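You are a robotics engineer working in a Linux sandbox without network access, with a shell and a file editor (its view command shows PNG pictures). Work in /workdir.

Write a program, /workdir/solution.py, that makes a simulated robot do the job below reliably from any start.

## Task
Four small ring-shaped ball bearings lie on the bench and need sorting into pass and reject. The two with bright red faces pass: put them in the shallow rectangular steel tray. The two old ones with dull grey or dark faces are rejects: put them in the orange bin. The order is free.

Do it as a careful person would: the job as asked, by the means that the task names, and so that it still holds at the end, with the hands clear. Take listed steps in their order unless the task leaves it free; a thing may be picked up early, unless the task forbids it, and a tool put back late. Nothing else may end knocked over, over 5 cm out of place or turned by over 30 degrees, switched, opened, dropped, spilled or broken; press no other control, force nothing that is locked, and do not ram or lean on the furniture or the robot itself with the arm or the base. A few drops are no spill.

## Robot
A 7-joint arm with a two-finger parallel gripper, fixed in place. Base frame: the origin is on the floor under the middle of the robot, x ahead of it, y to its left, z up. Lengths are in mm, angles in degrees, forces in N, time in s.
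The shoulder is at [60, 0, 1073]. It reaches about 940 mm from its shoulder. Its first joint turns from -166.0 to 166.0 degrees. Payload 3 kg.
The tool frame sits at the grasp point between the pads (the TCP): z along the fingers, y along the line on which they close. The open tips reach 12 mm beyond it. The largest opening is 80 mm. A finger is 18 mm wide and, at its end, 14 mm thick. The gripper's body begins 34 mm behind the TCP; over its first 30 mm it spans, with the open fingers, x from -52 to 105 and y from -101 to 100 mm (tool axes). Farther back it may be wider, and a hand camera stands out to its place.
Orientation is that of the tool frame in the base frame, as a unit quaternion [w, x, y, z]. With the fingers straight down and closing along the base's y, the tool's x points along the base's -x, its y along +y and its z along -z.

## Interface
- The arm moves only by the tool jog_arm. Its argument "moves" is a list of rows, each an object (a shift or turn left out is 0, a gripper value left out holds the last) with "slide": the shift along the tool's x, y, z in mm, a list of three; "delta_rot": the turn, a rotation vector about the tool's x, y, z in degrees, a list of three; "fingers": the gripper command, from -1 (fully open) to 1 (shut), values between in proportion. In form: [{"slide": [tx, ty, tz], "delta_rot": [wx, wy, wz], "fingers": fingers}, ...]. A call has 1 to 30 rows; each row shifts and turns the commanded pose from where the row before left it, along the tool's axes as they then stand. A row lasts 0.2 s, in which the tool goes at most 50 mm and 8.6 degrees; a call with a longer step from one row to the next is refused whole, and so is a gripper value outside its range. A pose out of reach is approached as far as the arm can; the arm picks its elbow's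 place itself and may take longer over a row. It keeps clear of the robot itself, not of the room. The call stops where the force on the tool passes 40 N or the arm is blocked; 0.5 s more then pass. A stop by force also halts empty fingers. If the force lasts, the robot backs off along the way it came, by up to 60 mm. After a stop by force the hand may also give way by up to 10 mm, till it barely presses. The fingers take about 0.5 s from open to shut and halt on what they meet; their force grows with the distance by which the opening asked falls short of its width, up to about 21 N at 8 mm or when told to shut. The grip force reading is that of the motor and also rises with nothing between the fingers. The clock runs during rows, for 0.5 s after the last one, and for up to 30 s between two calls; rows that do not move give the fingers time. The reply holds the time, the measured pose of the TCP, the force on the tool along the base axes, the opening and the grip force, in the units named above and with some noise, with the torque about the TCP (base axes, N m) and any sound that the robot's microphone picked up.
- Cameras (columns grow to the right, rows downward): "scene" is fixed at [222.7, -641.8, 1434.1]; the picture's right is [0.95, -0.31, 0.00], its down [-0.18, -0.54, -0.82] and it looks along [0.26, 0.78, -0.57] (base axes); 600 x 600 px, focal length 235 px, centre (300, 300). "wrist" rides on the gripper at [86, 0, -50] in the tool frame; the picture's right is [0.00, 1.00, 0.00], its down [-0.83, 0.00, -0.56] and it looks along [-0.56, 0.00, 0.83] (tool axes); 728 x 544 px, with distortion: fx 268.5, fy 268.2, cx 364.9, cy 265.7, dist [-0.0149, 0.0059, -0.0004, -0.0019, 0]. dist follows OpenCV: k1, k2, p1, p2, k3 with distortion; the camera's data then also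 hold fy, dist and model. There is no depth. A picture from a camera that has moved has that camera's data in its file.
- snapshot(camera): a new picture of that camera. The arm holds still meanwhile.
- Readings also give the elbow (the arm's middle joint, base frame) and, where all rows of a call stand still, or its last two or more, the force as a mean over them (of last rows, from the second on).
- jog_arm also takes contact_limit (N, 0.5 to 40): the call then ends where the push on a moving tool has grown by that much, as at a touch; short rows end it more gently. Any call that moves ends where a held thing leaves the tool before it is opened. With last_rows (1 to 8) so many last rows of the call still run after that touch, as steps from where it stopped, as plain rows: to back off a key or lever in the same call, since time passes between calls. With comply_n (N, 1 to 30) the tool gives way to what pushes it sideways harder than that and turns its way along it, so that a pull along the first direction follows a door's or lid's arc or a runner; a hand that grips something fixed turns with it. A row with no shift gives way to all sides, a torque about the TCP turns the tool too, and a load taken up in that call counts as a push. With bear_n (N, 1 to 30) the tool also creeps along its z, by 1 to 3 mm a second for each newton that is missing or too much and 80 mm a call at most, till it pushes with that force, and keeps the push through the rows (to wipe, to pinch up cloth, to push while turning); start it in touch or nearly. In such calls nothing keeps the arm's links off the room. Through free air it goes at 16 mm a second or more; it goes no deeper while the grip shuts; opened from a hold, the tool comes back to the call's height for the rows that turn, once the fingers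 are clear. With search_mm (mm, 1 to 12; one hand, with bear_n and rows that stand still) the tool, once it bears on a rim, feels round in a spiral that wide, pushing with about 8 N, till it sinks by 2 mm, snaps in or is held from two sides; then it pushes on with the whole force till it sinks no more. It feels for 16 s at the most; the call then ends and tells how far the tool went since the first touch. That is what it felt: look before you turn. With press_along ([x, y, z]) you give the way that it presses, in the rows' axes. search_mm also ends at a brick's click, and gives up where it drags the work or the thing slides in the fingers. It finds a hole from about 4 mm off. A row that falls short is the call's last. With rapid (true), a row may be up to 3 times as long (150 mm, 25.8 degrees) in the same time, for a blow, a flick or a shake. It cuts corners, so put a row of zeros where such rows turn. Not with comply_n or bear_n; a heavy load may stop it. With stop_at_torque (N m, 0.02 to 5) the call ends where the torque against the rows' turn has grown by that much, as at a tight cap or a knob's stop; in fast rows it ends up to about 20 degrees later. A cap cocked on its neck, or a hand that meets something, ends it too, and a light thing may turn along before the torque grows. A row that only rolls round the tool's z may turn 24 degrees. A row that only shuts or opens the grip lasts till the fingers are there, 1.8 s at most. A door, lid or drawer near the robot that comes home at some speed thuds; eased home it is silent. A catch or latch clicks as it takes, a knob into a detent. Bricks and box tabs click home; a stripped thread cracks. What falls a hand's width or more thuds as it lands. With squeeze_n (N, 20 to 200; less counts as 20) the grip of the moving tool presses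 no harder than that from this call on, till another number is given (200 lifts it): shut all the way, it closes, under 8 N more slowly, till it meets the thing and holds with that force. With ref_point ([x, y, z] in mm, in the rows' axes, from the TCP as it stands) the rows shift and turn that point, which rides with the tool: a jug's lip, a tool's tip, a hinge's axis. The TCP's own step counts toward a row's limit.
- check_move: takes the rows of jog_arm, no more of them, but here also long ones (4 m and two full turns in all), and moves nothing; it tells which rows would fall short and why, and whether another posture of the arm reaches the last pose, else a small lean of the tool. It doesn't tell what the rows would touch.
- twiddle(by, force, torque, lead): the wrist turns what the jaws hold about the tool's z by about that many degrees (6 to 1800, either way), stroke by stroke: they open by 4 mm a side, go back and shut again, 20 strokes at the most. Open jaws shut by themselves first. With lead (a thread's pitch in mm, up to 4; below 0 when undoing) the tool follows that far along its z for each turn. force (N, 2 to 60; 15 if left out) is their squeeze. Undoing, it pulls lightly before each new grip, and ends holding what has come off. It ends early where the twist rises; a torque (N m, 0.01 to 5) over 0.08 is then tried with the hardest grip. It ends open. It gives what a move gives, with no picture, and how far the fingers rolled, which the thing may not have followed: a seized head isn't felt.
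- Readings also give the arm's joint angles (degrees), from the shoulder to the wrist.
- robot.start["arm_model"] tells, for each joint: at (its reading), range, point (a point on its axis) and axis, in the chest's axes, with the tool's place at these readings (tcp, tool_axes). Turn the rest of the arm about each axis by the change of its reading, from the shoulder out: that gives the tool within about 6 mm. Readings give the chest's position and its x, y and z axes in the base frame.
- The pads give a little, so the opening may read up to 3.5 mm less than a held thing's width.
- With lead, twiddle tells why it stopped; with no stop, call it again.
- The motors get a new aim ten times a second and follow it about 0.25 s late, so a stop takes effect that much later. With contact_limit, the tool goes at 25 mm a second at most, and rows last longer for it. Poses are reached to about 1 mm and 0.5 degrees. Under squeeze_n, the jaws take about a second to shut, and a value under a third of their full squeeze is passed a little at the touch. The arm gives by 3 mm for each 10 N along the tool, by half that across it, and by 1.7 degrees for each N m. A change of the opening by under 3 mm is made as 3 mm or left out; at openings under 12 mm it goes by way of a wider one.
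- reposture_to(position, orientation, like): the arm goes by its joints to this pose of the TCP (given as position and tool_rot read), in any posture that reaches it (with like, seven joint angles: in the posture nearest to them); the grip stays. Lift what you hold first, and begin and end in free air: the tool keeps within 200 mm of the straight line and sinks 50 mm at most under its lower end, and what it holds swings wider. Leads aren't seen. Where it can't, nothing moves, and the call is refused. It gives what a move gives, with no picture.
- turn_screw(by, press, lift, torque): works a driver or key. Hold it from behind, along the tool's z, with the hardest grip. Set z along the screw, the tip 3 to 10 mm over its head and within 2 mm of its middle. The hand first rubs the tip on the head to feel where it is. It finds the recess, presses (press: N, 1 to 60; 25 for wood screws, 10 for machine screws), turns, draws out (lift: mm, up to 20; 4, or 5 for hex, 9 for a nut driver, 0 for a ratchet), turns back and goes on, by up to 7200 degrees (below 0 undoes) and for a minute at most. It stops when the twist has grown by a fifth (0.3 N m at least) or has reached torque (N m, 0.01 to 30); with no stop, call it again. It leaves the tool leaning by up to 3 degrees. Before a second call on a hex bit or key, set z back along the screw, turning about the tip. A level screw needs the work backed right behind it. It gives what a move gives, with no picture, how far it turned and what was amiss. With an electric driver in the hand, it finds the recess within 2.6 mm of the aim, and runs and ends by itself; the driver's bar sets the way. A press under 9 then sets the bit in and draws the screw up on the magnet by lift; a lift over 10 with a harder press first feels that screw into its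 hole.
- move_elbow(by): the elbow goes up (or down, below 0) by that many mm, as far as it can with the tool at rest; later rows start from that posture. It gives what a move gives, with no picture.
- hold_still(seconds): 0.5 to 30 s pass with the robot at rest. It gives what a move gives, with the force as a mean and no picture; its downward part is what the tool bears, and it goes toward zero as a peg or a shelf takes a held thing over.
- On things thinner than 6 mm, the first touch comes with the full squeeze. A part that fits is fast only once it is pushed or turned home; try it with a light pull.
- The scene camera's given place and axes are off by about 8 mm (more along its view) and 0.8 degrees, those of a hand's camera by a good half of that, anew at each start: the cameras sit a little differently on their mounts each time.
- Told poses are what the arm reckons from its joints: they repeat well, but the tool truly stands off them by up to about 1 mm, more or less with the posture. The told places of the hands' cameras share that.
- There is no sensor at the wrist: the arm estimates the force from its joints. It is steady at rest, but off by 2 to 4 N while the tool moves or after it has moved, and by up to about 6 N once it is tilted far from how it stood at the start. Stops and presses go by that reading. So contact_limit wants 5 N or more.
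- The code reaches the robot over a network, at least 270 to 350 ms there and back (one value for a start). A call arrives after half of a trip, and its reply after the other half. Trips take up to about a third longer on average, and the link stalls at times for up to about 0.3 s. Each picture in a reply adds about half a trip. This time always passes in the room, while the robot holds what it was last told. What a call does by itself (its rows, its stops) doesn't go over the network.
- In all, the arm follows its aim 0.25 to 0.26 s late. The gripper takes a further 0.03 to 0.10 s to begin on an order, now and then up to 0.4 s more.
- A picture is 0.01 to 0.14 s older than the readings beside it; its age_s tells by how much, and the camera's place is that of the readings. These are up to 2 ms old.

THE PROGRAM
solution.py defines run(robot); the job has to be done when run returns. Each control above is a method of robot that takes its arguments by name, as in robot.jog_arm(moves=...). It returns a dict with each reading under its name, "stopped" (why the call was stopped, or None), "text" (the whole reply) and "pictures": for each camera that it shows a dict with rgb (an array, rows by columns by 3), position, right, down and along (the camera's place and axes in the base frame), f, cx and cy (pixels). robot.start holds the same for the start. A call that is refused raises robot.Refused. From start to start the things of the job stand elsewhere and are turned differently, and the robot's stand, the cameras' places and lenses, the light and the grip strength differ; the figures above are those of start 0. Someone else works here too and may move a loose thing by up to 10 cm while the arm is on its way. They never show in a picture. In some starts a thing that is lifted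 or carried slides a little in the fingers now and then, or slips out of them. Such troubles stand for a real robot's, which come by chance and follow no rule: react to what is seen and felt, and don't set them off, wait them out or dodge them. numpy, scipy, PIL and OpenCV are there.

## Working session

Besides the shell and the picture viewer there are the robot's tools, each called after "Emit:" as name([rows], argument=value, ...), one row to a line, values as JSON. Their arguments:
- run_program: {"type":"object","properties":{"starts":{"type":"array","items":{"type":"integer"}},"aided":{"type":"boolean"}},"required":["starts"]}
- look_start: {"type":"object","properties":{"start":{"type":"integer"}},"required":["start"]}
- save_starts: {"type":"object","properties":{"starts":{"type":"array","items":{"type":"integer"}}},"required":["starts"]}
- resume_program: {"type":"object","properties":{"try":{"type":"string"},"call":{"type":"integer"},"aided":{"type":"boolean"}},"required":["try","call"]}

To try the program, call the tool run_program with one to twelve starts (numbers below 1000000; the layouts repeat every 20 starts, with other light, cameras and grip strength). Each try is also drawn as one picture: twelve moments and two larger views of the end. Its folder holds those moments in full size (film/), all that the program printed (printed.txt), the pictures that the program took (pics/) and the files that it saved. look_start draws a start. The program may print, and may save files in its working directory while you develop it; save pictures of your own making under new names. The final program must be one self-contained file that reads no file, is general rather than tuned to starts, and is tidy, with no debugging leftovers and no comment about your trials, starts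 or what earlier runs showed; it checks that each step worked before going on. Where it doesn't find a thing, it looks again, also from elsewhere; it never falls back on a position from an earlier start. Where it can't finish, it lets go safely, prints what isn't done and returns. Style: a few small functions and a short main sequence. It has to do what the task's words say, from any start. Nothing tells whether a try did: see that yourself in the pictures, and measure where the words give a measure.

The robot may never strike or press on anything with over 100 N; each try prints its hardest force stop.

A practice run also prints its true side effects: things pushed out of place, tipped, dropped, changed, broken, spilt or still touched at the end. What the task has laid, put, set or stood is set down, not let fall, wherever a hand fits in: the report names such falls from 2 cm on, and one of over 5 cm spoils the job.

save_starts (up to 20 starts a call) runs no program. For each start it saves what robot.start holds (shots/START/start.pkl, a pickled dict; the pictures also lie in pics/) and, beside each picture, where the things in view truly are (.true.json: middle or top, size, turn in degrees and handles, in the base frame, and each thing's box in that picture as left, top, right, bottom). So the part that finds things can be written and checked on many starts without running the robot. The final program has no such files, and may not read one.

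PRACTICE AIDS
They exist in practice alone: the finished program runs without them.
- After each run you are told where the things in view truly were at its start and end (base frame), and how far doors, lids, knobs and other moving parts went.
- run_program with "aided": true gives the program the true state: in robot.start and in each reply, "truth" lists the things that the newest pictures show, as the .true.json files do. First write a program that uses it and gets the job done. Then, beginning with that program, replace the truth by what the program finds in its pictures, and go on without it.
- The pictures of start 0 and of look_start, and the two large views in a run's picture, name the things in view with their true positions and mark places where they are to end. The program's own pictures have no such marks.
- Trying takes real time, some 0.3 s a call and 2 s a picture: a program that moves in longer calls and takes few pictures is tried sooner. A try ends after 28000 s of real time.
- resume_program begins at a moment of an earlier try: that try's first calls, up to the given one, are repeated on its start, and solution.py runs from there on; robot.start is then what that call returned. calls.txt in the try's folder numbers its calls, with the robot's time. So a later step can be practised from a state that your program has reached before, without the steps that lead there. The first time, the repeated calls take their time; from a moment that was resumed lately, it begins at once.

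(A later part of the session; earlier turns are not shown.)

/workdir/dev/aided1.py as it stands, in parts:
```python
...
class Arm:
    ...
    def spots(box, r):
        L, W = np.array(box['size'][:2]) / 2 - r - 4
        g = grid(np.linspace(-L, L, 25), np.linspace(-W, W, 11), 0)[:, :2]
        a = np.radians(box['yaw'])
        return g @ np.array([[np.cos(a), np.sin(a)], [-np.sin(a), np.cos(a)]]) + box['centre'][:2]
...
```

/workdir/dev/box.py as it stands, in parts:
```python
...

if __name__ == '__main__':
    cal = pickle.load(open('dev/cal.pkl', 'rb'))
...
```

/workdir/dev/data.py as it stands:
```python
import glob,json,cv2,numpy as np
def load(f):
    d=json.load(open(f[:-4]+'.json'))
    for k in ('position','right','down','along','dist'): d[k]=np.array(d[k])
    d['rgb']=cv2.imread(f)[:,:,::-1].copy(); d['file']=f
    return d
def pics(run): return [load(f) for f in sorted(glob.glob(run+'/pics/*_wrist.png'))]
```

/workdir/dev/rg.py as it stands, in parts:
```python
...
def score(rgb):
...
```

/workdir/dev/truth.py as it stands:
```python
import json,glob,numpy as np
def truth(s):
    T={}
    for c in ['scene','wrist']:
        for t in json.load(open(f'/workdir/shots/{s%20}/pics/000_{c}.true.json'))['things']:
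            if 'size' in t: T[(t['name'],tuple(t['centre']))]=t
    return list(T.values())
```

View /workdir/dev/v.png

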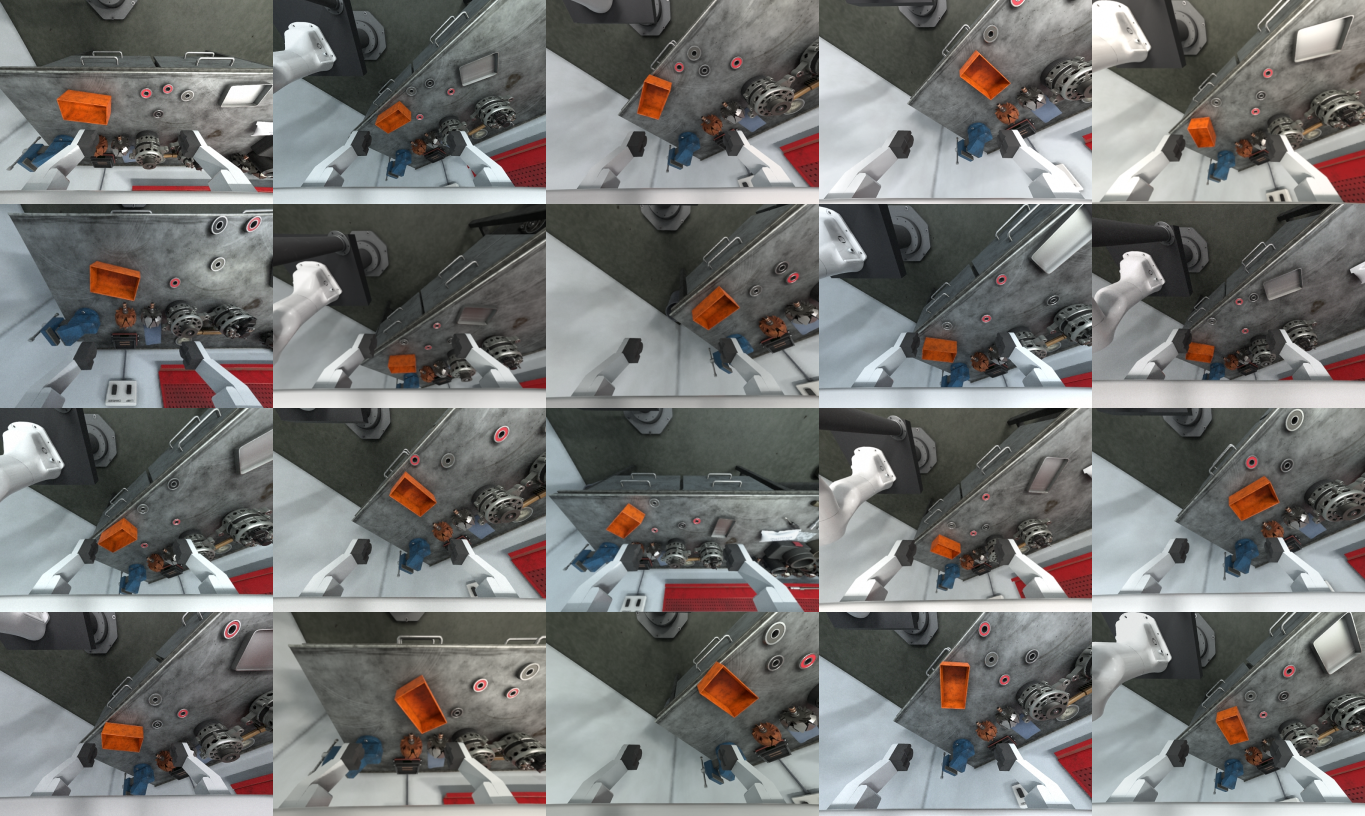

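```bash
cd /workdir && cat > dev/sol.py <<'E'
"""Sorts four ball bearings: the red ones into the steel tray, the old ones into the orange bin.

Lengths are in mm, angles in degrees. Places on the bench are complex numbers, x + iy.
"""
from collections import namedtuple
from itertools import combinations, product

import cv2
import numpy as np
from scipy.ndimage import map_coordinates
from scipy.optimize import least_squares, minimize
from scipy.spatial.transform import Rotation

Pose = namedtuple('Pose', 'xy z yaw lean')  # of the TCP; a lean below 0 lowers the camera's side
Bearing = namedtuple('Bearing', 'xy diameter home')
Box = namedtuple('Box', 'xy yaw size')
Load = namedtuple('Load', 'bearing grasp centre')  # a held bearing; its centre is in the tool frame

BOX_SIZES = {'tray': (150, 100, 22), 'bin': (170, 100, 70)}
BOX_FLOOR, BEARING_HEIGHT = 3.0, 13.5
SHOULDER, SHOULDER_Z = 60 + 0j, 1073
CAMERA, GAZE = np.array([86, 0, -50]), 18  # the camera's place, and its clearest line of sight off the tool's z
MARGINS = (2, 4, 6, 10, 14)  # by which obstacles are widened
HAND = [  # blocks (x, y, z ranges) in the tool frame: body, motor, camera, its bracket, wrist
    ((-20, 20), (-102, 102), (-50, -34)), ((-27, 27), (-102, 102), (-70, -50)),
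    ((-33, 33), (-102, 102), (-148, -70)), ((-52, -30), (-15, 15), (-80, -43)),
    ((88, 96), (-14, 14), (-81, -49)), ((72, 107), (-14, 14), (-81, -58)),
    ((30, 78), (-14, 14), (-95, -68)), ((-45, 45), (-45, 45), (-160, -108))]
FINGER = [(15, (0, 12)), (20, (-8, 0)), (27, (-34, -8))]  # thickness over a range of z


# ---------------------------------------------------------------- geometry and motion

def turn(angle):
    return np.exp(1j * np.radians(angle))


def xyz(xy, z):
    return np.stack(np.broadcast_arrays(np.real(xy), np.imag(xy), z), -1).astype(float)


def flat(points):
    return points[..., 0] + 1j * points[..., 1]


def azimuth(xy):
    return np.angle(xy - SHOULDER, deg=True)


def axes(yaw, lean):
    return Rotation.from_euler('ZY', [yaw, 180 + lean], degrees=True).as_matrix()


def grid(*ranges, step):
    lines = [np.linspace(low, high, int(np.ceil((high - low) / step)) + 1) for low, high in ranges]
    return np.stack(np.meshgrid(*lines), -1).reshape(-1, len(ranges))


def disc(radius):
    return (np.linspace(0, radius, 14)[:, None] * turn(np.arange(0, 360, 5))).ravel()


def inside(xy, box, margin=0):
    local = (xy - box.xy) / turn(box.yaw)
    return (abs(local.real) < box.size[0] / 2 + margin) & (abs(local.imag) < box.size[1] / 2 + margin)


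def in_reach(pose):
    """Whether the arm's wrist, 207 mm behind the TCP and 88 mm off its axis, is near enough."""
    pointing = axes(pose.yaw, pose.lean)[:, 2]
    span = xyz(pose.xy - SHOULDER, pose.z - SHOULDER_Z) - 207 * pointing
    across = np.linalg.norm(np.cross(span, pointing), axis=-1)
    return np.hypot(span @ pointing, across - 88) < 708


def route(start, goal, step=28):
    """Poses on an arc round the shoulder, drawn in where they would be out of reach."""
    a, b = (np.array([abs(p.xy - SHOULDER), azimuth(p.xy), p.z, p.yaw, p.lean]) for p in (start, goal))
    length = np.linalg.norm((b - a)[:3] * [1, np.radians(max(a[0], b[0])), 1])
    poses = []
    for radius, angle, *rest in np.linspace(a, b, int(max(length / step, np.linalg.norm((b - a)[3:]) / 7)) + 2):
        tries = Pose(SHOULDER + (radius - np.arange(300)) * turn(angle), *rest)
        poses.append(tries._replace(xy=tries.xy[in_reach(tries).argmax()]))
    return poses[1:]


class Arm:
    def __init__(self, robot):
        self.robot, self.state, self.fingers = robot, robot.start, -1.0

    @property
    def frame(self):
        return np.array(self.state['position']), Rotation.from_quat(np.roll(self.state['tool_rot'], -1)).as_matrix()

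    @property
    def pose(self):
        position, R = self.frame
        twist = np.degrees(np.arctan2(-R[0, 1], R[1, 1])) - azimuth(flat(position))
        yaw = azimuth(flat(position)) + (twist + 135) % 360 - 135
        return Pose(flat(position), position[2], yaw, np.degrees(np.arcsin(R[2, 0])))

    @property
    def holding(self):
        return self.fingers == 1 and self.state['width'] > 20

    def move(self, goal, step=28, **options):
        """Goes to the pose; False if the robot stopped on the way."""
        (position, R), rows = self.frame, []
        for pose in route(self.pose, goal, step):
            next_position, next_R = xyz(pose.xy, pose.z), axes(pose.yaw, pose.lean)
            rows.append({'slide': (R.T @ (next_position - position)).tolist(), 'fingers': self.fingers,
                         'delta_rot': Rotation.from_matrix(R.T @ next_R).as_rotvec(degrees=True).tolist()})
            position, R = next_position, next_R
        for first in range(0, len(rows), 30):
            self.state = self.robot.jog_arm(moves=rows[first:first + 30], **options)
            if self.state['stopped']:
                return False
        return True

    def rise(self, by):
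        return self.move(self.pose._replace(z=self.pose.z + by))

    def feel_down(self, pose):
        """Lowers the hand until it touches, which is expected at this pose; how much higher it came to rest."""
        if self.move(pose._replace(z=pose.z + 12), step=5, contact_limit=9):
            self.move(pose._replace(z=pose.z - 8), step=2.5, contact_limit=6)
        return self.pose.z - pose.z

    def grip(self, opening):
        self.fingers = float(np.clip(1 - opening / 40, -1, 1))
        self.state = self.robot.jog_arm(moves=[{'fingers': self.fingers}])

    def picture(self):
        return self.robot.snapshot(camera='wrist')['pictures']['wrist']


# ---------------------------------------------------------------- vision

class View:
    """A picture of the hand's camera; mount is that camera's shift and turn from its told place."""

    def __init__(self, picture, mount=np.zeros(6)):
        self.K = np.array([[picture['f'], 0, picture['cx']], [0, picture['fy'], picture['cy']], [0, 0, 1]])
        self.rgb = cv2.undistort(picture['rgb'], self.K, np.array(picture['dist']))
        self.told = np.array(picture['position']), np.c_[picture['right'], picture['down'], picture['along']]
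        self.remount(mount)

    def remount(self, mount):
        place, R = self.told
        self.place, self.R = place + R @ mount[:3], R @ Rotation.from_rotvec(mount[3:], degrees=True).as_matrix()

    def project(self, xy, z):
        ray = (xyz(xy, z) - self.place) @ self.R @ self.K.T
        return flat(ray) / np.maximum(ray[..., 2], 1e-3)

    def rays(self, pixels):
        return xyz(pixels, 1) @ np.linalg.inv(self.K).T @ self.R.T

    def on_plane(self, pixels, z):
        rays = self.rays(pixels)
        return flat(self.place) + flat(rays) * (z - self.place[2]) / rays[..., 2]

    def covers(self, xy, z):
        """Whether these places are near and in the part of the picture that the hand leaves free."""
        pixel = self.project(xy, z)
        near = np.linalg.norm(xyz(xy, z) - self.place, axis=-1) < 470
        return near & (abs(pixel.real - 364) < 360) & (abs(pixel.imag - 168) < 164)

    def from_above(self, centre, z, half, step=1.0):
        """The plane at height z as seen from straight above, and the place of each of its pixels."""
        line = np.arange(-half, half + step, step)
        places = centre + line + 1j * line[:, None]
        pixels = self.project(places, z).astype(np.complex64)
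        return cv2.remap(self.rgb.astype(np.float32), pixels.real, pixels.imag, cv2.INTER_LINEAR), places


def stereo(left, right):
    """Points in space from two views that lie side by side."""
    base = right.place - left.place
    x = base / np.linalg.norm(base)
    y = np.cross(left.R[:, 2], x)
    y /= np.linalg.norm(y)
    R, K = np.c_[x, y, np.cross(x, y)], left.K
    pair = [cv2.warpPerspective(view.rgb, K @ R.T @ view.R @ np.linalg.inv(K), (728, 490)) for view in (left, right)]
    matcher = cv2.StereoSGBM_create(0, 96, 5, P1=200, P2=1600, disp12MaxDiff=1, uniquenessRatio=12,
                                    speckleWindowSize=120, speckleRange=1, mode=cv2.STEREO_SGBM_MODE_HH)
    disparity = matcher.compute(*(cv2.cvtColor(image, cv2.COLOR_RGB2GRAY) for image in pair)) / 16
    row, column = np.nonzero(disparity > 10)
    depth = K[0, 0] * np.linalg.norm(base) / disparity[row, column]
    return left.place + xyz(column + 1j * row, 1) @ np.linalg.inv(K).T @ R.T * depth[:, None]


def commonest(heights, low, high):
    counts, edges = np.histogram(heights, np.arange(low, high, 4))
    return np.median(heights[abs(heights - edges[counts.argmax()] - 2) < 8])


def calibrate(views, centre, level):
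    """The camera's mount and the bench's height that make the bench's marks agree between the views."""
    def marks(view):
        rgb, places = view.from_above(centre, level, 300)
        grey = np.log(rgb.mean(2) + 20)
        return np.tanh(15 * (cv2.GaussianBlur(grey, (0, 0), 1) - cv2.GaussianBlur(grey, (0, 0), 5))), places

    ties = []
    for (a, (marks_a, places)), (b, (marks_b, _)) in combinations([(view, marks(view)) for view in views], 2):
        shared = cv2.erode(np.uint8(a.covers(places, level) & b.covers(places, level)), np.ones((51, 51)))
        pairs = np.empty((0, 2))
        for i, j in product(range(60, 541, 24), repeat=2):
            if shared[i, j]:
                patch, area = marks_a[i - 25:i + 26, j - 25:j + 26], marks_b[i - 60:i + 61, j - 60:j + 61]
                _, match, _, (dx, dy) = cv2.minMaxLoc(cv2.matchTemplate(area, patch, cv2.TM_CCOEFF_NORMED))
                if match > 0.6:
                    pairs = np.vstack([pairs, [places[i, j], places[i + dy - 35, j + dx - 35]]])
        ties.append((a, a.project(pairs[:, 0], level), b, b.project(pairs[:, 1], level)))

    def misfit(unknowns):
        for view in views:
            view.remount(unknowns[:6])
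        gaps = np.concatenate([a.on_plane(in_a, unknowns[6]) - b.on_plane(in_b, unknowns[6]) for a, in_a, b, in_b in ties])
        return np.r_[gaps.real, gaps.imag, unknowns[:3] / 5, unknowns[3:6] / 0.5]

    rough = least_squares(misfit, np.r_[np.zeros(6), level], loss='soft_l1', f_scale=3).x
    fine = least_squares(misfit, rough, loss='cauchy').x
    return fine[:6], fine[6]


def edge_field(rgb):
    """Per pixel, the direction across its edge with the angle doubled, about 1 long where the edge is clear."""
    image = np.log(rgb + 20)
    slope = cv2.Sobel(image, -1, 1, 0) + 1j * cv2.Sobel(image, -1, 0, 1)
    return (slope ** 2).mean(2) / ((abs(slope) ** 2).mean(2) + 0.05)


def agreement(field, template):
    return sum(cv2.filter2D(part(field), -1, part(template), borderType=0) for part in (np.real, np.imag))


def climb(score, start):
    simplex = np.vstack([start, start + 1.5 * np.eye(len(start))])
    return minimize(lambda p: -score(p), start, method='Nelder-Mead', options={'initial_simplex': simplex, 'xatol': 0.1}).x


def fit_bearing(view, xy, z):
    """The bearing near xy, known by a bright outer ring round an even face; None if it is something else."""
    rgb, _ = view.from_above(xy, z, 36, 0.5)
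    green = np.log(rgb[..., 1] + 20)

    def unroll(image, shift):  # rows are directions, columns half millimetres of radius
        return cv2.warpPolar(image, (60, 48), tuple(72 + 2 * shift), 60, cv2.INTER_LINEAR)

    shift = climb(lambda s: (np.diff(unroll(green, s))[:, 12:].clip(-0.06, 0.06).mean(0) ** 2).sum(), np.zeros(2))
    rings = unroll(green, shift)
    face, ridge = rings[:, 26:32], 2 * rings[:, 34:52] - rings[:, 28:46] - rings[:, 40:58]
    outer = np.median(ridge, 0).argmax()
    if np.percentile(ridge[:, outer], 25) - np.median(abs(face - np.median(face, 0))) < 0.12:
        return None
    red, other, _ = np.median(unroll(rgb, shift)[:, 26:32], (0, 1))
    return Bearing(xy + flat(shift), 38.5 + outer, 'tray' if red > 1.5 * other else 'bin')


def find_bearings(view, centre, level):
    z = level + BEARING_HEIGHT
    rgb, places = view.from_above(centre, z, 350)
    offset = np.arange(-27, 28) + 1j * np.arange(-27, 28)[:, None] + 1e-6
    rings = offset ** 2 / abs(offset) ** 3 * (abs(abs(offset) - 16) < 11)
    votes = agreement(edge_field(rgb), rings / abs(rings).sum())
    peaks = places[(votes > 0.3) & (votes == cv2.dilate(votes, np.ones((35, 35))))]
    return [bearing for xy in peaks[view.covers(peaks, z)] if (bearing := fit_bearing(view, xy, z))]


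def rim(size, yaw):
    """Points along the four sides of a box's rim, and for each side the value of its edge field."""
    a, b, along = size[0] / 2 - 1, size[1] / 2 - 1, np.linspace(-0.9, 0.9, 60)
    sides = np.array([a + 1j * b * along, -a + 1j * b * along, a * along + 1j * b, a * along - 1j * b])
    return sides * turn(yaw), np.array([[1], [1], [-1], [-1]]) * turn(2 * yaw)


def find_box(view, centre, level, name):
    """The tray or the bin, known by its colour and all four sides of its rim; None if it isn't in view."""
    size = BOX_SIZES[name]
    z = level + size[2]
    rgb, places = view.from_above(centre, z, 350, 2)
    orange = cv2.blur(np.float32((rgb[..., 0] > 1.5 * rgb[..., 1]) & (rgb[..., 1] > 1.3 * rgb[..., 2])), (35, 35))
    field, allowed, guesses = edge_field(rgb), view.covers(places, z) & ((orange > 0.5) == (name == 'bin')), []
    for yaw in range(0, 180, 3):
        (sides, edges), template = rim(size, yaw), np.zeros((101, 101), complex)
        np.add.at(template, (np.int32(sides.imag / 2 + 50.5), np.int32(sides.real / 2 + 50.5)), edges)
        votes = agreement(field, template) * allowed
        guesses.append((votes.max(), yaw, votes.argmax()))
    _, yaw, index = max(guesses)
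    xy = places.flat[index]
    field = edge_field(view.from_above(xy, z, 110)[0])
    field = cv2.GaussianBlur(field.real, (0, 0), 1) + 1j * cv2.GaussianBlur(field.imag, (0, 0), 1)

    def support(fit):
        sides, edges = rim(size, fit[2])
        return (map_coordinates(field, [sides.imag + fit[1] + 110, sides.real + fit[0] + 110], order=1) / edges).real.mean(1)

    fit = climb(lambda fit: support(fit).mean(), np.array([0.0, 0.0, yaw]))
    if allowed.flat[index] and support(fit).mean() > 0.68 and support(fit).min() > 0.4:
        return Box(xy + flat(fit), fit[2], size)
    return None


# ---------------------------------------------------------------- the hand among obstacles

def cell(xy):
    """Index into a height map of 2 mm cells round the robot."""
    return np.int32(np.imag(xy) / 2 + 600.5).clip(0, 1200), np.int32(np.real(xy) / 2 + 600.5).clip(0, 1200)


def underside(opening, lean, load):
    """The lowest points of the hand and its load at yaw 0: places and heights from the TCP."""
    fingers = [grid((-9, 9), (opening / 2, opening / 2 + thickness), z, step=4) for thickness, z in FINGER]
    parts = [grid(*block, step=5) for block in HAND] + fingers + [finger * [1, -1, 1] for finger in fingers]
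    if load:
        face = xyz(disc(load.bearing.diameter / 2), -BEARING_HEIGHT / 2)
        parts.append(load.centre + face @ axes(0, load.grasp.lean))
    points = np.vstack(parts) @ axes(0, lean).T
    points = points[points[:, 2].argsort()]
    _, lowest = np.unique(np.round(flat(points) / 3), return_index=True)
    return flat(points[lowest]), points[lowest, 2]


def resting_height(heights, xy, yaw, shape):
    """The TCP's height at which a hand of this shape, lowered at xy, would meet the height map."""
    rows, columns = cell(np.asarray(xy)[..., None] + shape[0] * turn(yaw))
    return (heights[..., rows, columns] - shape[1]).max(-1)


class Bench:
    """What is known about the bench and the things on it, and the ways of finding out."""

    def __init__(self, arm):
        self.arm, self.load, self.boxes, self.bearings, self.blocked = arm, None, {}, [], []
        self.mount, self.clutter, self.surface = np.zeros(6), np.empty((0, 3)), set()
        views = self.view_pair()
        points = stereo(*views)
        points = points[abs(abs(flat(points) - SHOULDER) - 600) < 230]
        self.level = commonest(points[:, 2], 500, SHOULDER_Z)
        self.note_shapes(*views)
        self.middle = flat(np.median(points[abs(points[:, 2] - self.level) < 10], 0))
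        for twist, lean in ((-70, 20), (0, -25), (70, 20)):
            self.aim(self.middle, 0, 310, azimuth(self.middle) + twist, lean)
            views.append(View(arm.picture()))
        self.mount, self.level = calibrate(views[1:], self.middle, self.level)
        self.clutter = np.empty((0, 3))

    def heights(self):
        """Height maps of everything known, one for each margin."""
        points = [self.clutter]
        for box in self.boxes.values():
            area = flat(grid((-100, 100), (-60, 60), step=1)) * turn(box.yaw) + box.xy
            area = area[inside(area, box)]
            points.append(xyz(area, self.level + np.where(inside(area, box, -2.5), BOX_FLOOR, box.size[2])))
        for bearing in self.bearings:
            points.append(xyz(bearing.xy + disc(bearing.diameter / 2), self.floor(bearing.xy) + BEARING_HEIGHT))
        points, top = np.vstack(points), np.full((1201, 1201), self.level, np.float32)
        np.maximum.at(top, cell(flat(points)), points[:, 2])
        return np.array([cv2.dilate(top, cv2.getStructuringElement(cv2.MORPH_ELLIPSE, (m + 1, m + 1))) for m in MARGINS])

    def floor(self, xy):
        return self.level + BOX_FLOOR * any(inside(xy, box) for box in self.boxes.values())

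    def travel(self, goal):
        """Goes to the goal, or above it, just high enough to clear everything on the way."""
        arm, heights = self.arm, self.heights()[-1]
        load, start = self.load if arm.holding else None, arm.pose
        safe = max(resting_height(heights, pose.xy, pose.yaw, underside(arm.state['width'], pose.lean, load))
                   for pose in route(start, goal)) + 25
        return (start.z > safe or arm.rise(safe - start.z)) and arm.move(goal._replace(z=max(goal.z, safe)))

    def aim(self, xy, height, distance, yaw, lean):
        """Points the camera at a place from this distance, leaning outward further if the reach asks for it."""
        for lean in np.arange(lean, min(lean, -30) - 1, -3):
            camera = axes(yaw, lean) @ CAMERA + distance * axes(yaw, lean - GAZE)[:, 2]
            pose = Pose(xy - flat(camera), self.level + height - camera[2], yaw, lean)
            if in_reach(pose):
                break
        return self.travel(pose)

    def view_pair(self):
        pose, left = self.arm.pose, View(self.arm.picture(), self.mount)
        self.arm.move(pose._replace(xy=pose.xy + 35j * turn(pose.yaw)))
        return [left, View(self.arm.picture(), self.mount)]

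    def sees(self, view, xy, heights):
        """Whether a bearing at xy would show whole in the view."""
        edge = xyz(np.asarray(xy)[..., None] + 26 * turn(np.arange(0, 360, 60)), self.level + BEARING_HEIGHT)
        sight = edge + np.linspace(0.08, 0.8, 90).reshape(-1, *[1] * edge.ndim) * (view.place - edge)
        return (view.covers(flat(edge), edge[..., 2]) & (heights[cell(flat(sight))] < sight[..., 2]).all(0)).all(-1)

    def note_things(self, view):
        centre = view.on_plane(364 + 170j, self.level)
        for name in BOX_SIZES:
            if box := find_box(view, centre, self.level, name):
                self.boxes[name] = box
        found, heights = find_bearings(view, centre, self.level), self.heights()[0]
        self.bearings = found + [old for old in self.bearings if not self.sees(view, old.xy, heights)
                                 and all(abs(old.xy - new.xy) > 30 for new in found)]

    def note_shapes(self, left, right):
        points = stereo(left, right) - left.place
        drop = self.level - left.place[2]
        points = points * drop / commonest(points[:, 2], drop - 30, drop + 30)
        distance, points = np.linalg.norm(points, axis=1), points + left.place
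        squares, counts = np.unique(50 * np.round(flat(points[abs(points[:, 2] - self.level) < 8]) / 50), return_counts=True)
        self.surface.update(squares[(counts > 40) & (abs(abs(squares - SHOULDER) - 630) < 290)])
        points = np.vstack([self.clutter, points[(distance < 450) & (points[:, 2] > self.level + 12)]])
        for box in self.boxes.values():
            points = points[~inside(flat(points), box, 14) | (points[:, 2] > self.level + box.size[2] + 25)]
        for bearing in self.bearings:
            points = points[(abs(flat(points) - bearing.xy) > bearing.diameter / 2 + 14) | (points[:, 2] > self.level + 35)]
        self.clutter = points

    def glance(self, xy, height, yaw, lean):
        """A close look for the exact places of things."""
        self.aim(xy, height, 165, yaw, lean)
        self.note_things(View(self.arm.picture(), self.mount))

    def inspect(self, xy, twist=0):
        """A look from high above for things and for the shapes round them."""
        self.aim(xy, 0, 300, azimuth(xy) + twist, GAZE - 3)
        left, right = self.view_pair()
        self.note_things(left)
        self.note_shapes(left, right)
        return left

    def missing(self):
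        homes = [bearing.home for bearing in self.bearings] + [self.load.bearing.home for _ in range(self.arm.holding)]
        return [name for name in BOX_SIZES if name not in self.boxes or homes.count(name) < 2]

    def search(self, near):
        """Looks over the bench, outward from near and then again from another side, until nothing is missing."""
        for twist in (0, 70):
            done = set()
            while self.missing() and self.surface - done:
                target = min(self.surface - done, key=lambda xy: abs(xy - near))
                view, squares = self.inspect(target, twist), np.array(list(self.surface))
                done.update([target], squares[view.covers(squares - 40 * turn(self.arm.pose.yaw), self.level)
                                              & view.covers(squares + 40 * turn(self.arm.pose.yaw), self.level)])

    def unsorted(self):
        return [b for b in self.bearings if b.home in self.boxes and not inside(b.xy, self.boxes[b.home], -10)]

    def plan(self, spots, opening, centre, lean_wish, spot_cost=0):
        """The pose that brings a point of the tool (centre) down lowest on one of the spots, with the most room."""
        heights, floor, best = self.heights(), self.floor(spots.mean()), (np.inf, None)
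        for lean in sorted(range(-30, 46, 5), key=lambda lean: abs(lean - lean_wish)):
            shape = underside(opening, lean, self.load if self.arm.holding else None)
            for twist in range(-100, 191, 10):
                yaw = azimuth(spots.mean()) + twist
                offset = axes(yaw, lean) @ centre
                xy = spots - flat(offset)
                rest = resting_height(heights, xy, yaw, shape)
                fall = rest[0] + offset[2] - floor - BEARING_HEIGHT / 2
                tightness = [5, 3, 2, 1] @ (rest[1:] - rest[0]).clip(0, 6) / 6
                cost = 1.5 * fall + tightness + 0.05 * abs(lean - lean_wish) + 0.01 * abs(twist) + spot_cost
                cost += 1000 * ~in_reach(Pose(xy, rest[0] + 40, yaw, lean))
                for pose in self.blocked:
                    cost += 30 * (abs(xy - pose.xy) < 12) * (abs(yaw - pose.yaw) + 2 * abs(lean - pose.lean) < 35)
                k = cost.argmin()
                best = min(best, (cost[k], Pose(xy[k], rest[0, k], yaw, lean)), key=lambda option: option[0])
        return best[1]
E
cat > dev/collect.py <<'E'


def run(robot):
    import pickle
    arm = Arm(robot)
    bench = Bench(arm)
    print('level %.1f' % bench.level, np.round(bench.mount, 1), np.round(bench.middle), arm.state['time_s'])
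    n = [0]
    inspect = bench.inspect
    def counted(*a):
        n[0] += 1
        if n[0] > 12: raise StopIteration
        return inspect(*a)
    bench.inspect = counted
    try: bench.search(bench.middle)
    except StopIteration: pass
    print('looks', n[0], bench.missing(), arm.state['time_s'])
    first = (list(bench.bearings), dict(bench.boxes))
    for b in list(bench.bearings) + list(bench.boxes.values()): inspect(b.xy)
    second = (list(bench.bearings), dict(bench.boxes))
    for b in list(bench.boxes.values()): bench.glance(b.xy, b.size[2], azimuth(b.xy), -20)
    pickle.dump(dict(level=bench.level, mount=bench.mount, clutter=bench.clutter.astype('f4'), surface=bench.surface,
        stages=[([tuple(b) for b in B], {k: tuple(v) for k, v in X.items()}) for B, X in (first, second, (bench.bearings, bench.boxes))]), open('bench.pkl', 'wb'))
E
cat dev/sol.py dev/collect.py > solution.py; python -c "import solution"
```

```text
(no output)
```

Emit:
run_program(starts=[0,6], aided=true)

```text
start 0: the program ran to its end; ended at 133 s after 78 calls; force stops 0; side effects: none; picture: runs/007_start0/film.png
truly, at the start (base frame, mm): red-sealed bearing middle [503.0, 340.0, 886.0], turned 45.0 degrees; steel parts tray middle [528.0, 643.0, 891.0], turned 93.0 degrees; red-sealed bearing middle [523.0, 259.0, 886.0], turned 88.0 degrees; old bearing middle [630.0, 320.0, 887.0], turned -90.0 degrees; orange parts bin middle [577.0, 26.0, 915.0], turned -99.0 degrees; old bearing middle [532.0, 422.0, 887.0], turned -51.0 degrees; shaft nut middle [815.0, 280.0, 1026.0], turned -70.0 degrees; ribbed pulley middle [815.0, 280.0, 1017.0], turned -70.0 degrees
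truly, at the end (base frame, mm): red-sealed bearing middle [503.0, 340.0, 886.0], turned 45.0 degrees; steel parts tray middle [528.0, 643.0, 891.0], turned 93.0 degrees; red-sealed bearing middle [523.0, 259.0, 886.0], turned 88.0 degrees; old bearing middle [630.0, 320.0, 887.0], turned -90.0 degrees; orange parts bin middle [577.0, 26.0, 915.0], turned -99.0 degrees; old bearing middle [532.0, 422.0, 887.0], turned -51.0 degrees; fitted regulator middle [791.0, 500.0, 1022.0], turned -90.0 degrees; upper middle drawer middle [591.0, 577.0, 736.0], slid to 0.0 (shut 0.0, open 320.0); clean alternator middle [820.0, 500.0, 956.0], turned -90.0 degrees; sealed white parts bag middle [708.0, 913.0, 904.0]; black screwdriver middle [614.0, 944.0, 892.0], turned -35.0 degrees
truly, parts that move: upper right drawer slides from 0 (shut) to 320 (open) mm: 0 at the start, 0 to 0 on the way, 0 at the end; vice jaw slides from 0 (shut) to 90 (open) mm: 30 at the start, 30 to 30 on the way, 30 at the end; charger switch turns from -12 (shut) to 12 (open) degrees: -12 at the start, -12 to -12 on the way, -12 at the end; lamp switch turns from -12 (shut) to 12 (open) degrees: 12 at the start, 12 to 12 on the way, 12 at the end; vice handle turns from 0 (shut) to 6480 (open) degrees: 2160 at the start, 2160 to 2160 on the way, 2160 at the end; upper middle drawer slides from 0 (shut) to 320 (open) mm: 0 at the start, 0 to 0 on the way, 0 at the end
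level 880.6 [-1.4  2.9  0.6  0.2 -0.2 -0.5] (544+238j) 12.4
looks 8 [] 63.3

start 6: the program ran to its end; ended at 132 s after 77 calls; force stops 0; side effects: none; picture: runs/007_start6/film.png
truly, at the start (base frame, mm): red-sealed bearing middle [175.0, 601.0, 886.0], turned 66.0 degrees; steel parts tray middle [107.0, 767.0, 891.0], turned 86.0 degrees; red-sealed bearing middle [363.0, 578.0, 886.0], turned -121.0 degrees; old bearing middle [297.0, 701.0, 887.0], turned 0.0 degrees; orange parts bin middle [515.0, 421.0, 915.0], turned 96.0 degrees; old bearing middle [308.0, 434.0, 887.0], turned 32.0 degrees
truly, at the end (base frame, mm): red-sealed bearing middle [175.0, 601.0, 886.0], turned 66.0 degrees; steel parts tray middle [107.0, 767.0, 891.0], turned 86.0 degrees; red-sealed bearing middle [363.0, 578.0, 886.0], turned -121.0 degrees; old bearing middle [297.0, 701.0, 887.0], turned 0.0 degrees; orange parts bin middle [515.0, 421.0, 915.0], turned 96.0 degrees; old bearing middle [308.0, 434.0, 887.0], turned 32.0 degrees; fitted regulator middle [277.0, 913.0, 1022.0], turned -45.0 degrees; regulator screw middle [300.0, 903.0, 1009.0], turned -45.0 degrees; clean alternator middle [297.0, 933.0, 956.0], turned -45.0 degrees; upper middle drawer middle [80.0, 826.0, 736.0], slid to 0.0 (shut 0.0, open 320.0); ribbed pulley middle [449.0, 774.0, 1017.0], turned -25.0 degrees; pulley-up alternator middle [449.0, 774.0, 956.0], turned -25.0 degrees; wire brush middle [432.0, 985.0, 903.0], turned -43.0 degrees; lower middle drawer middle [80.0, 826.0, 592.0], slid to 0.0 (shut 0.0, open 320.0); sealed white parts bag middle [-75.0, 1146.0, 904.0]
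truly, parts that move: upper middle drawer slides from 0 (shut) to 320 (open) mm: 0 at the start, 0 to 0 on the way, 0 at the end; lamp switch turns from -12 (shut) to 12 (open) degrees: 12 at the start, 12 to 12 on the way, 12 at the end; charger switch turns from -12 (shut) to 12 (open) degrees: -12 at the start, -12 to -12 on the way, -12 at the end; vice jaw slides from 0 (shut) to 90 (open) mm: 30 at the start, 30 to 30 on the way, 30 at the end; upper right drawer slides from 0 (shut) to 320 (open) mm: 0 at the start, 0 to 0 on the way, 0 at the end; vice handle turns from 0 (shut) to 6480 (open) degrees: 2160 at the start, 2160 to 2160 on the way, 2160 at the end; lower middle drawer slides from 0 (shut) to 320 (open) mm: 0 at the start, 0 to 0 on the way, 0 at the end
level 881.2 [ -4.5   7.5 -28.   -0.4  -0.1   0.1] (177+663j) 14.7
looks 13 ['tray', 'bin'] 99.2
```

```bash
cd /workdir && cat > dev/mont.py <<'E'
import sys; sys.path.insert(0,'dev')
from data import *
def mont(P,idx,w=364,cols=4):
    ims=[]
    for i in idx:
        im=cv2.resize(P[i]['rgb'],(w,w*544//728),interpolation=cv2.INTER_AREA); cv2.putText(im,str(i),(3,18),0,.6,(255,255,0),2); ims.append(im)
    ims+=[ims[0]*0]*(-len(ims)%cols)
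    cv2.imwrite('dev/v.png',np.vstack([np.hstack(ims[i:i+cols]) for i in range(0,len(ims),cols)])[:,:,::-1])
if __name__=='__main__':
    P=pics(sys.argv[1]); print(len(P)); mont(P,[int(a) for a in sys.argv[2:]])
E
python dev/mont.py runs/007_start6 1 3 4 5 6 8 10 12; head -30 runs/007_start6/calls.txt | cut -c1-200
```

```text
39
1 0.2 s snapshot
2 1.6 s jog_arm
3 2.0 s snapshot
4 6.8 s jog_arm
5 7.2 s snapshot
6 10.7 s jog_arm
7 11.1 s snapshot
8 14.7 s jog_arm
9 15.1 s snapshot
10 18.7 s jog_arm
11 19.1 s snapshot
12 20.6 s jog_arm
13 21.0 s snapshot
14 24.5 s jog_arm
15 24.9 s snapshot
16 26.3 s jog_arm
17 26.7 s snapshot
18 30.4 s jog_arm
19 30.8 s snapshot
20 32.3 s jog_arm
21 32.7 s snapshot
22 37.0 s jog_arm
23 37.4 s snapshot
24 38.8 s jog_arm
25 39.2 s snapshot
26 46.1 s jog_arm
27 46.4 s snapshot
28 47.8 s jog_arm
29 48.2 s snapshot
30 52.0 s jog_arm
```

View /workdir/dev/v.png

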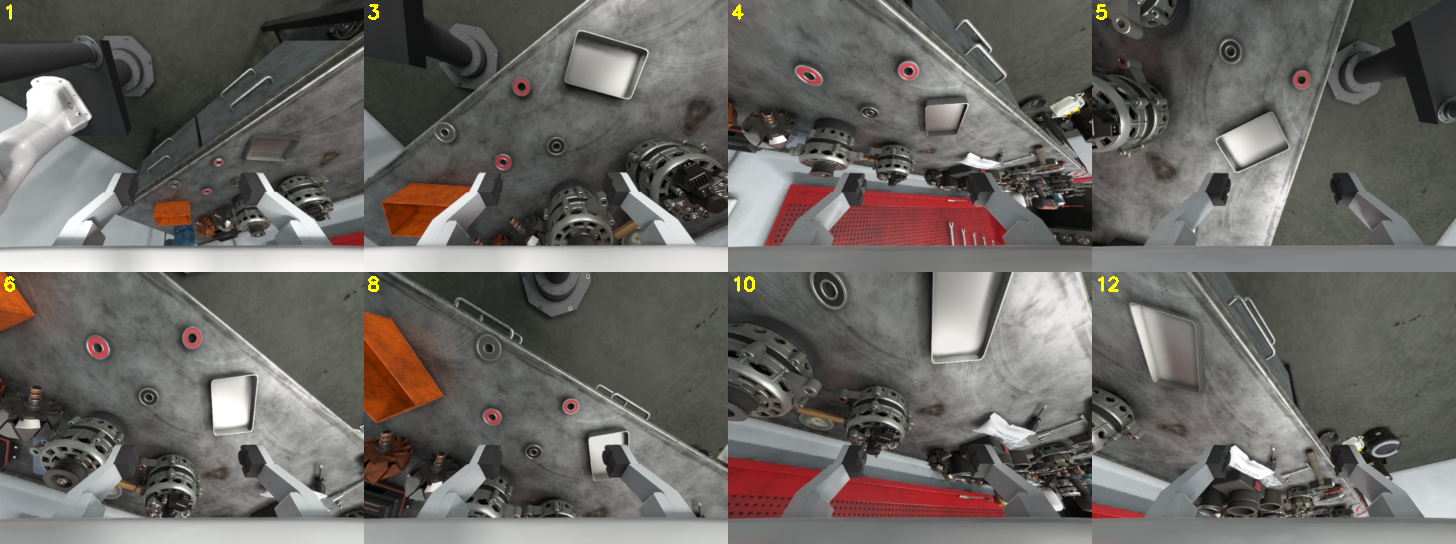

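```bash
cd /workdir && cat > dev/calt.py <<'E'
import sys; sys.path.insert(0,'dev')
from data import *
import sol; from sol import *
np.set_printoptions(precision=1,suppress=True)
for run in sys.argv[1:]:
    P=pics(run); V=[View(p) for p in P[1:6]]
    pts=stereo(V[0],V[1]); pts=pts[abs(abs(flat(pts)-SHOULDER)-600)<230]
    level=commonest(pts[:,2],500,1073); mid=flat(np.median(pts[abs(pts[:,2]-level)<10],0))
    print(run,level,mid,[ (v.place.round(),round(np.degrees(np.arccos(-v.R[2,2])))) for v in V])
    ls=sol.least_squares
    def spy(f,x,**k):
        r=ls(f,x,**k); print(len(r.fun)//2-3,r.x,np.percentile(abs(r.fun),[25,50,75,90]),r.nfev); return r
    sol.least_squares=spy
    calibrate(V[1:],mid,level); 
    V=[View(p) for p in P[1:6]]
    calibrate(V[1:],mid,880.); sol.least_squares=ls
E
python dev/calt.py runs/007_start6 runs/007_start0
```

```text
runs/007_start6 884.7730075075756 (177.37281221483954+662.5197160224825j) [(array([-193.,  474., 1233.]), 34), (array([-193.,  508., 1233.]), 34), (array([ 189.,  665., 1195.]), 14), (array([ 141.,  454., 1112.]), 59), (array([ 169.,  669., 1195.]), 14)]
446 [ -6.6   1.9  -9.   -0.4   0.6  -0.8 882.2] [ 0.4  1.2  3.9 12.1] 12
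446 [ -4.5   7.5 -28.   -0.4  -0.1   0.1 881.2] [ 0.3  0.7  4.2 12.4] 10
459 [ -6.4  -1.8   2.6  -0.4   0.5  -0.5 882.5] [ 0.5  1.   3.6 11.9] 10
459 [ -0.5 -86.2 296.8  58.7  -0.1 -65.9 886. ] [0.1 0.1 0.4 0.6] 64
runs/007_start0 881.9870554316993 (544.2659332691269+238.3546904765984j) [(array([ 321.,  225., 1231.]), 34), (array([ 321.,  260., 1231.]), 34), (array([ 553.,  230., 1192.]), 14), (array([ 354.,  145., 1110.]), 59), (array([ 543.,  249., 1193.]), 14)]
680 [ -0.1   2.3   1.3   0.2  -0.4  -0.8 881.2] [0.4 0.8 1.6 7.2] 9
680 [ -1.4   2.9   0.6   0.2  -0.2  -0.5 880.6] [0.2 0.4 1.1 8. ] 7
680 [ -0.2   2.4   1.    0.2  -0.4  -0.7 881.3] [0.3 0.7 1.6 7.4] 9
680 [ -1.5   2.9   0.4   0.2  -0.2  -0.5 880.6] [0.2 0.4 1.2 8.4] 7
```

```bash
cd /workdir && python - <<'E'
s=open('dev/sol.py').read()
a=s.index("    def misfit(unknowns):"); b=s.index("def edge_field")
s=s[:a]+'''    def misfit(unknowns):
        for view in views:
            view.remount(unknowns[:6])
        return np.concatenate([b.project(a.on_plane(in_a, unknowns[6]), unknowns[6]) - in_b for a, in_a, b, in_b in ties])

    def weighted(unknowns):
        gaps = weights * misfit(unknowns)
        return np.r_[gaps.real, gaps.imag, unknowns[:3] / 4, unknowns[3:6] / 0.4]

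    unknowns = np.r_[np.zeros(6), level]
    for tolerance in (16, 8, 4, 2, 2, 1.5, 1.5, 1.5):
        weights = 0.5 / (1 + abs(misfit(unknowns) / tolerance) ** 2)
        unknowns = least_squares(weighted, unknowns).x
    return unknowns[:6], unknowns[6]


'''+s[b:]
open('dev/sol.py','w').write(s)
E
cat > dev/calt.py <<'E'
import sys; sys.path.insert(0,'dev')
from data import *
from truth import truth
import sol; from sol import *
np.set_printoptions(precision=1,suppress=True,linewidth=200)
allerr=[]
for run in sys.argv[1:]:
    s=int(run.split('start')[1])
    P=pics(run); V=[View(p) for p in P[1:6]]
    pts=stereo(V[0],V[1]); pts=pts[abs(abs(flat(pts)-SHOULDER)-600)<230]
    level0=commonest(pts[:,2],500,1073); mid=flat(np.median(pts[abs(pts[:,2]-level0)<10],0))
    mount,level=calibrate(V[1:],mid,level0)
    T=np.array([complex(*t['centre'][:2]) for t in truth(s) if 'bearing' in t['name']])
    err=[]
    for p in P[3:24]:
        v=View(p,mount)
        for b in find_bearings(v,v.on_plane(364+170j,level),level):
            e=b.xy-T[abs(T-b.xy).argmin()]; err.append(e)
    err=np.array(err); allerr+=list(err)
    print(s,'%.1f %.1f'%(level0,level),mount,len(err),np.percentile(abs(err),[50,90,100]),np.round(err[abs(err)<10].mean(),1))
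print(np.percentile(np.abs(allerr),[50,90,99]))
E
python dev/calt.py runs/007_start6 runs/007_start0
```

```text
6 884.8 881.4 [-3.8 -0.1 -0.1 -0.3 -0.2  0.1] 35 [3.5 5.8 6.6] (-0.8+0.2j)
0 882.0 880.5 [-1.6  2.7  0.8  0.2 -0.2 -0.4] 30 [  0.8   1.3 361.1] (-0.4-0.5j)
[  1.8   5.6 262.1]
```

```bash
cd /workdir && cat > dev/calt2.py <<'E'
import sys; sys.path.insert(0,'dev')
from data import *
from truth import truth
import sol; from sol import *
np.set_printoptions(precision=1,suppress=True,linewidth=200)
run=sys.argv[1]; s=int(run.split('start')[1])
P=pics(run); V=[View(p) for p in P[1:6]]
pts=stereo(V[0],V[1]); pts=pts[abs(abs(flat(pts)-SHOULDER)-600)<230]
level0=commonest(pts[:,2],500,1073); mid=flat(np.median(pts[abs(pts[:,2]-level0)<10],0))
ls=sol.least_squares; keep={}
def spy(f,x,**k):
    c=dict(zip(f.__code__.co_freevars,[c.cell_contents for c in f.__closure__])); m=c['misfit']
    keep.update(zip(m.__code__.co_freevars,[c.cell_contents for c in m.__closure__])); r=ls(f,x,**k); print(r.x); return r
sol.least_squares=spy
mount,level=calibrate(V[1:],mid,level0)
tiles=[]
for a,ia,b,ib in keep['ties']:
    im,pl=a.from_above(mid,level,300); im=(im*.5+b.from_above(mid,level,300)[0]*.5).astype('u1')
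    p,q=a.on_plane(ia,level)-mid+300+300j,b.on_plane(ib,level)-mid+300+300j
    for u,v in zip(p,q):
        w=u+(v-u)*4
        cv2.circle(im,(int(u.real),int(u.imag)),2,(255,255,0),-1); cv2.line(im,(int(u.real),int(u.imag)),(int(w.real),int(w.imag)),(0,255,0),1)
    tiles.append(cv2.resize(im,(480,480),interpolation=cv2.INTER_AREA))
cv2.imwrite('dev/v.png',np.vstack([np.hstack(tiles[:3]),np.hstack(tiles[3:])])[:,:,::-1])
E
python dev/calt2.py runs/007_start6
```

```text
[ -6.5  -0.   -7.7  -0.5   0.5  -0.6 882.3]
[ -5.4   1.6  -7.4  -0.3   0.1  -0.1 881.8]
[ -4.5   1.9  -6.9  -0.3  -0.1   0.1 881.5]
[ -4.2   1.4  -5.2  -0.3  -0.2   0.1 881.4]
[ -4.    0.6  -2.5  -0.3  -0.2   0.1 881.4]
[ -3.9  -0.   -0.2  -0.3  -0.2   0.1 881.4]
[ -3.8  -0.1  -0.1  -0.3  -0.2   0.1 881.4]
[ -3.8  -0.1  -0.1  -0.3  -0.2   0.1 881.4]
```

View /workdir/dev/v.png

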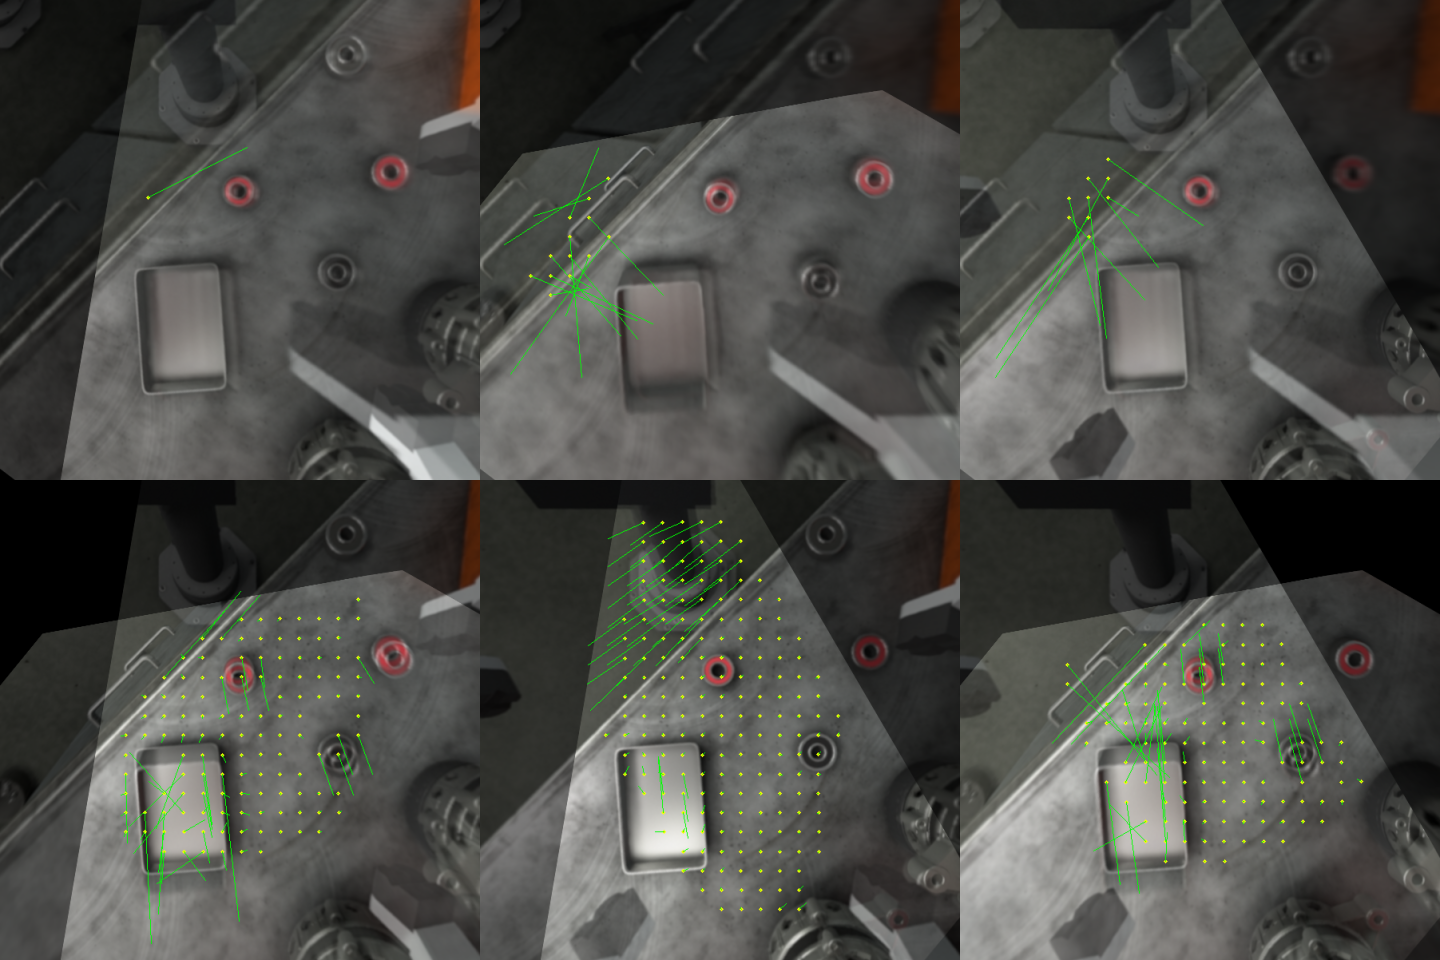

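```bash
cd /workdir && python - <<'E'
s=open('dev/sol.py').read()
a=s.index("        for twist, lean in ((-70, 20)"); b=s.index("    def heights(self):")
s=s[:a]+'''        views, heading = [], azimuth(self.middle)
        for aside, distance, twist, lean in ((-90, 360, -70, 20), (-60, 310, -20, -25), (60, 270, 20, 10), (90, 360, 80, 20)):
            self.aim(self.middle + 1j * aside * turn(heading), 0, distance, heading + twist, lean)
            views.append(View(arm.picture()))
        self.mount, self.level = calibrate(views, self.middle, self.level)
        self.clutter = np.empty((0, 3))
        for view in views:
            self.note_things(view)

'''+s[b:]
a=s.index("                target = min(self.surface - done"); b=s.index("    def unsorted")
s=s[:a]+'''                left = np.array(list(self.surface - done))
                target = left[((abs(left - left[:, None]) < 150).sum(1) - abs(left - near) / 10).argmax()]
                view, left = self.inspect(target, twist), np.array(list(self.surface))
                done.update([target], left[view.covers(left[:, None] + 70 * turn([0, 90, 180, 270]), self.level).all(1)])

'''+s[b:]
s=s.replace("self.aim(xy, 0, 300, azimuth(xy) + twist, GAZE - 3)","self.aim(xy, 0, 320, azimuth(xy) + twist, GAZE - 6)")
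s=s.replace("abs(abs(flat(points) - SHOULDER) - 600) < 230","abs(abs(flat(points) - SHOULDER) - 550) < 200")
open('dev/sol.py','w').write(s)
s=open('dev/calt.py').read()
s=s.replace("P[1:6]","P[1:7]").replace("V[1:]","V[2:]").replace("-600)<230","-550)<200")
open('dev/calt.py','w').write(s)
E
cat dev/sol.py dev/collect.py > solution.py; python -c "import solution"
```

```text
(no output)
```

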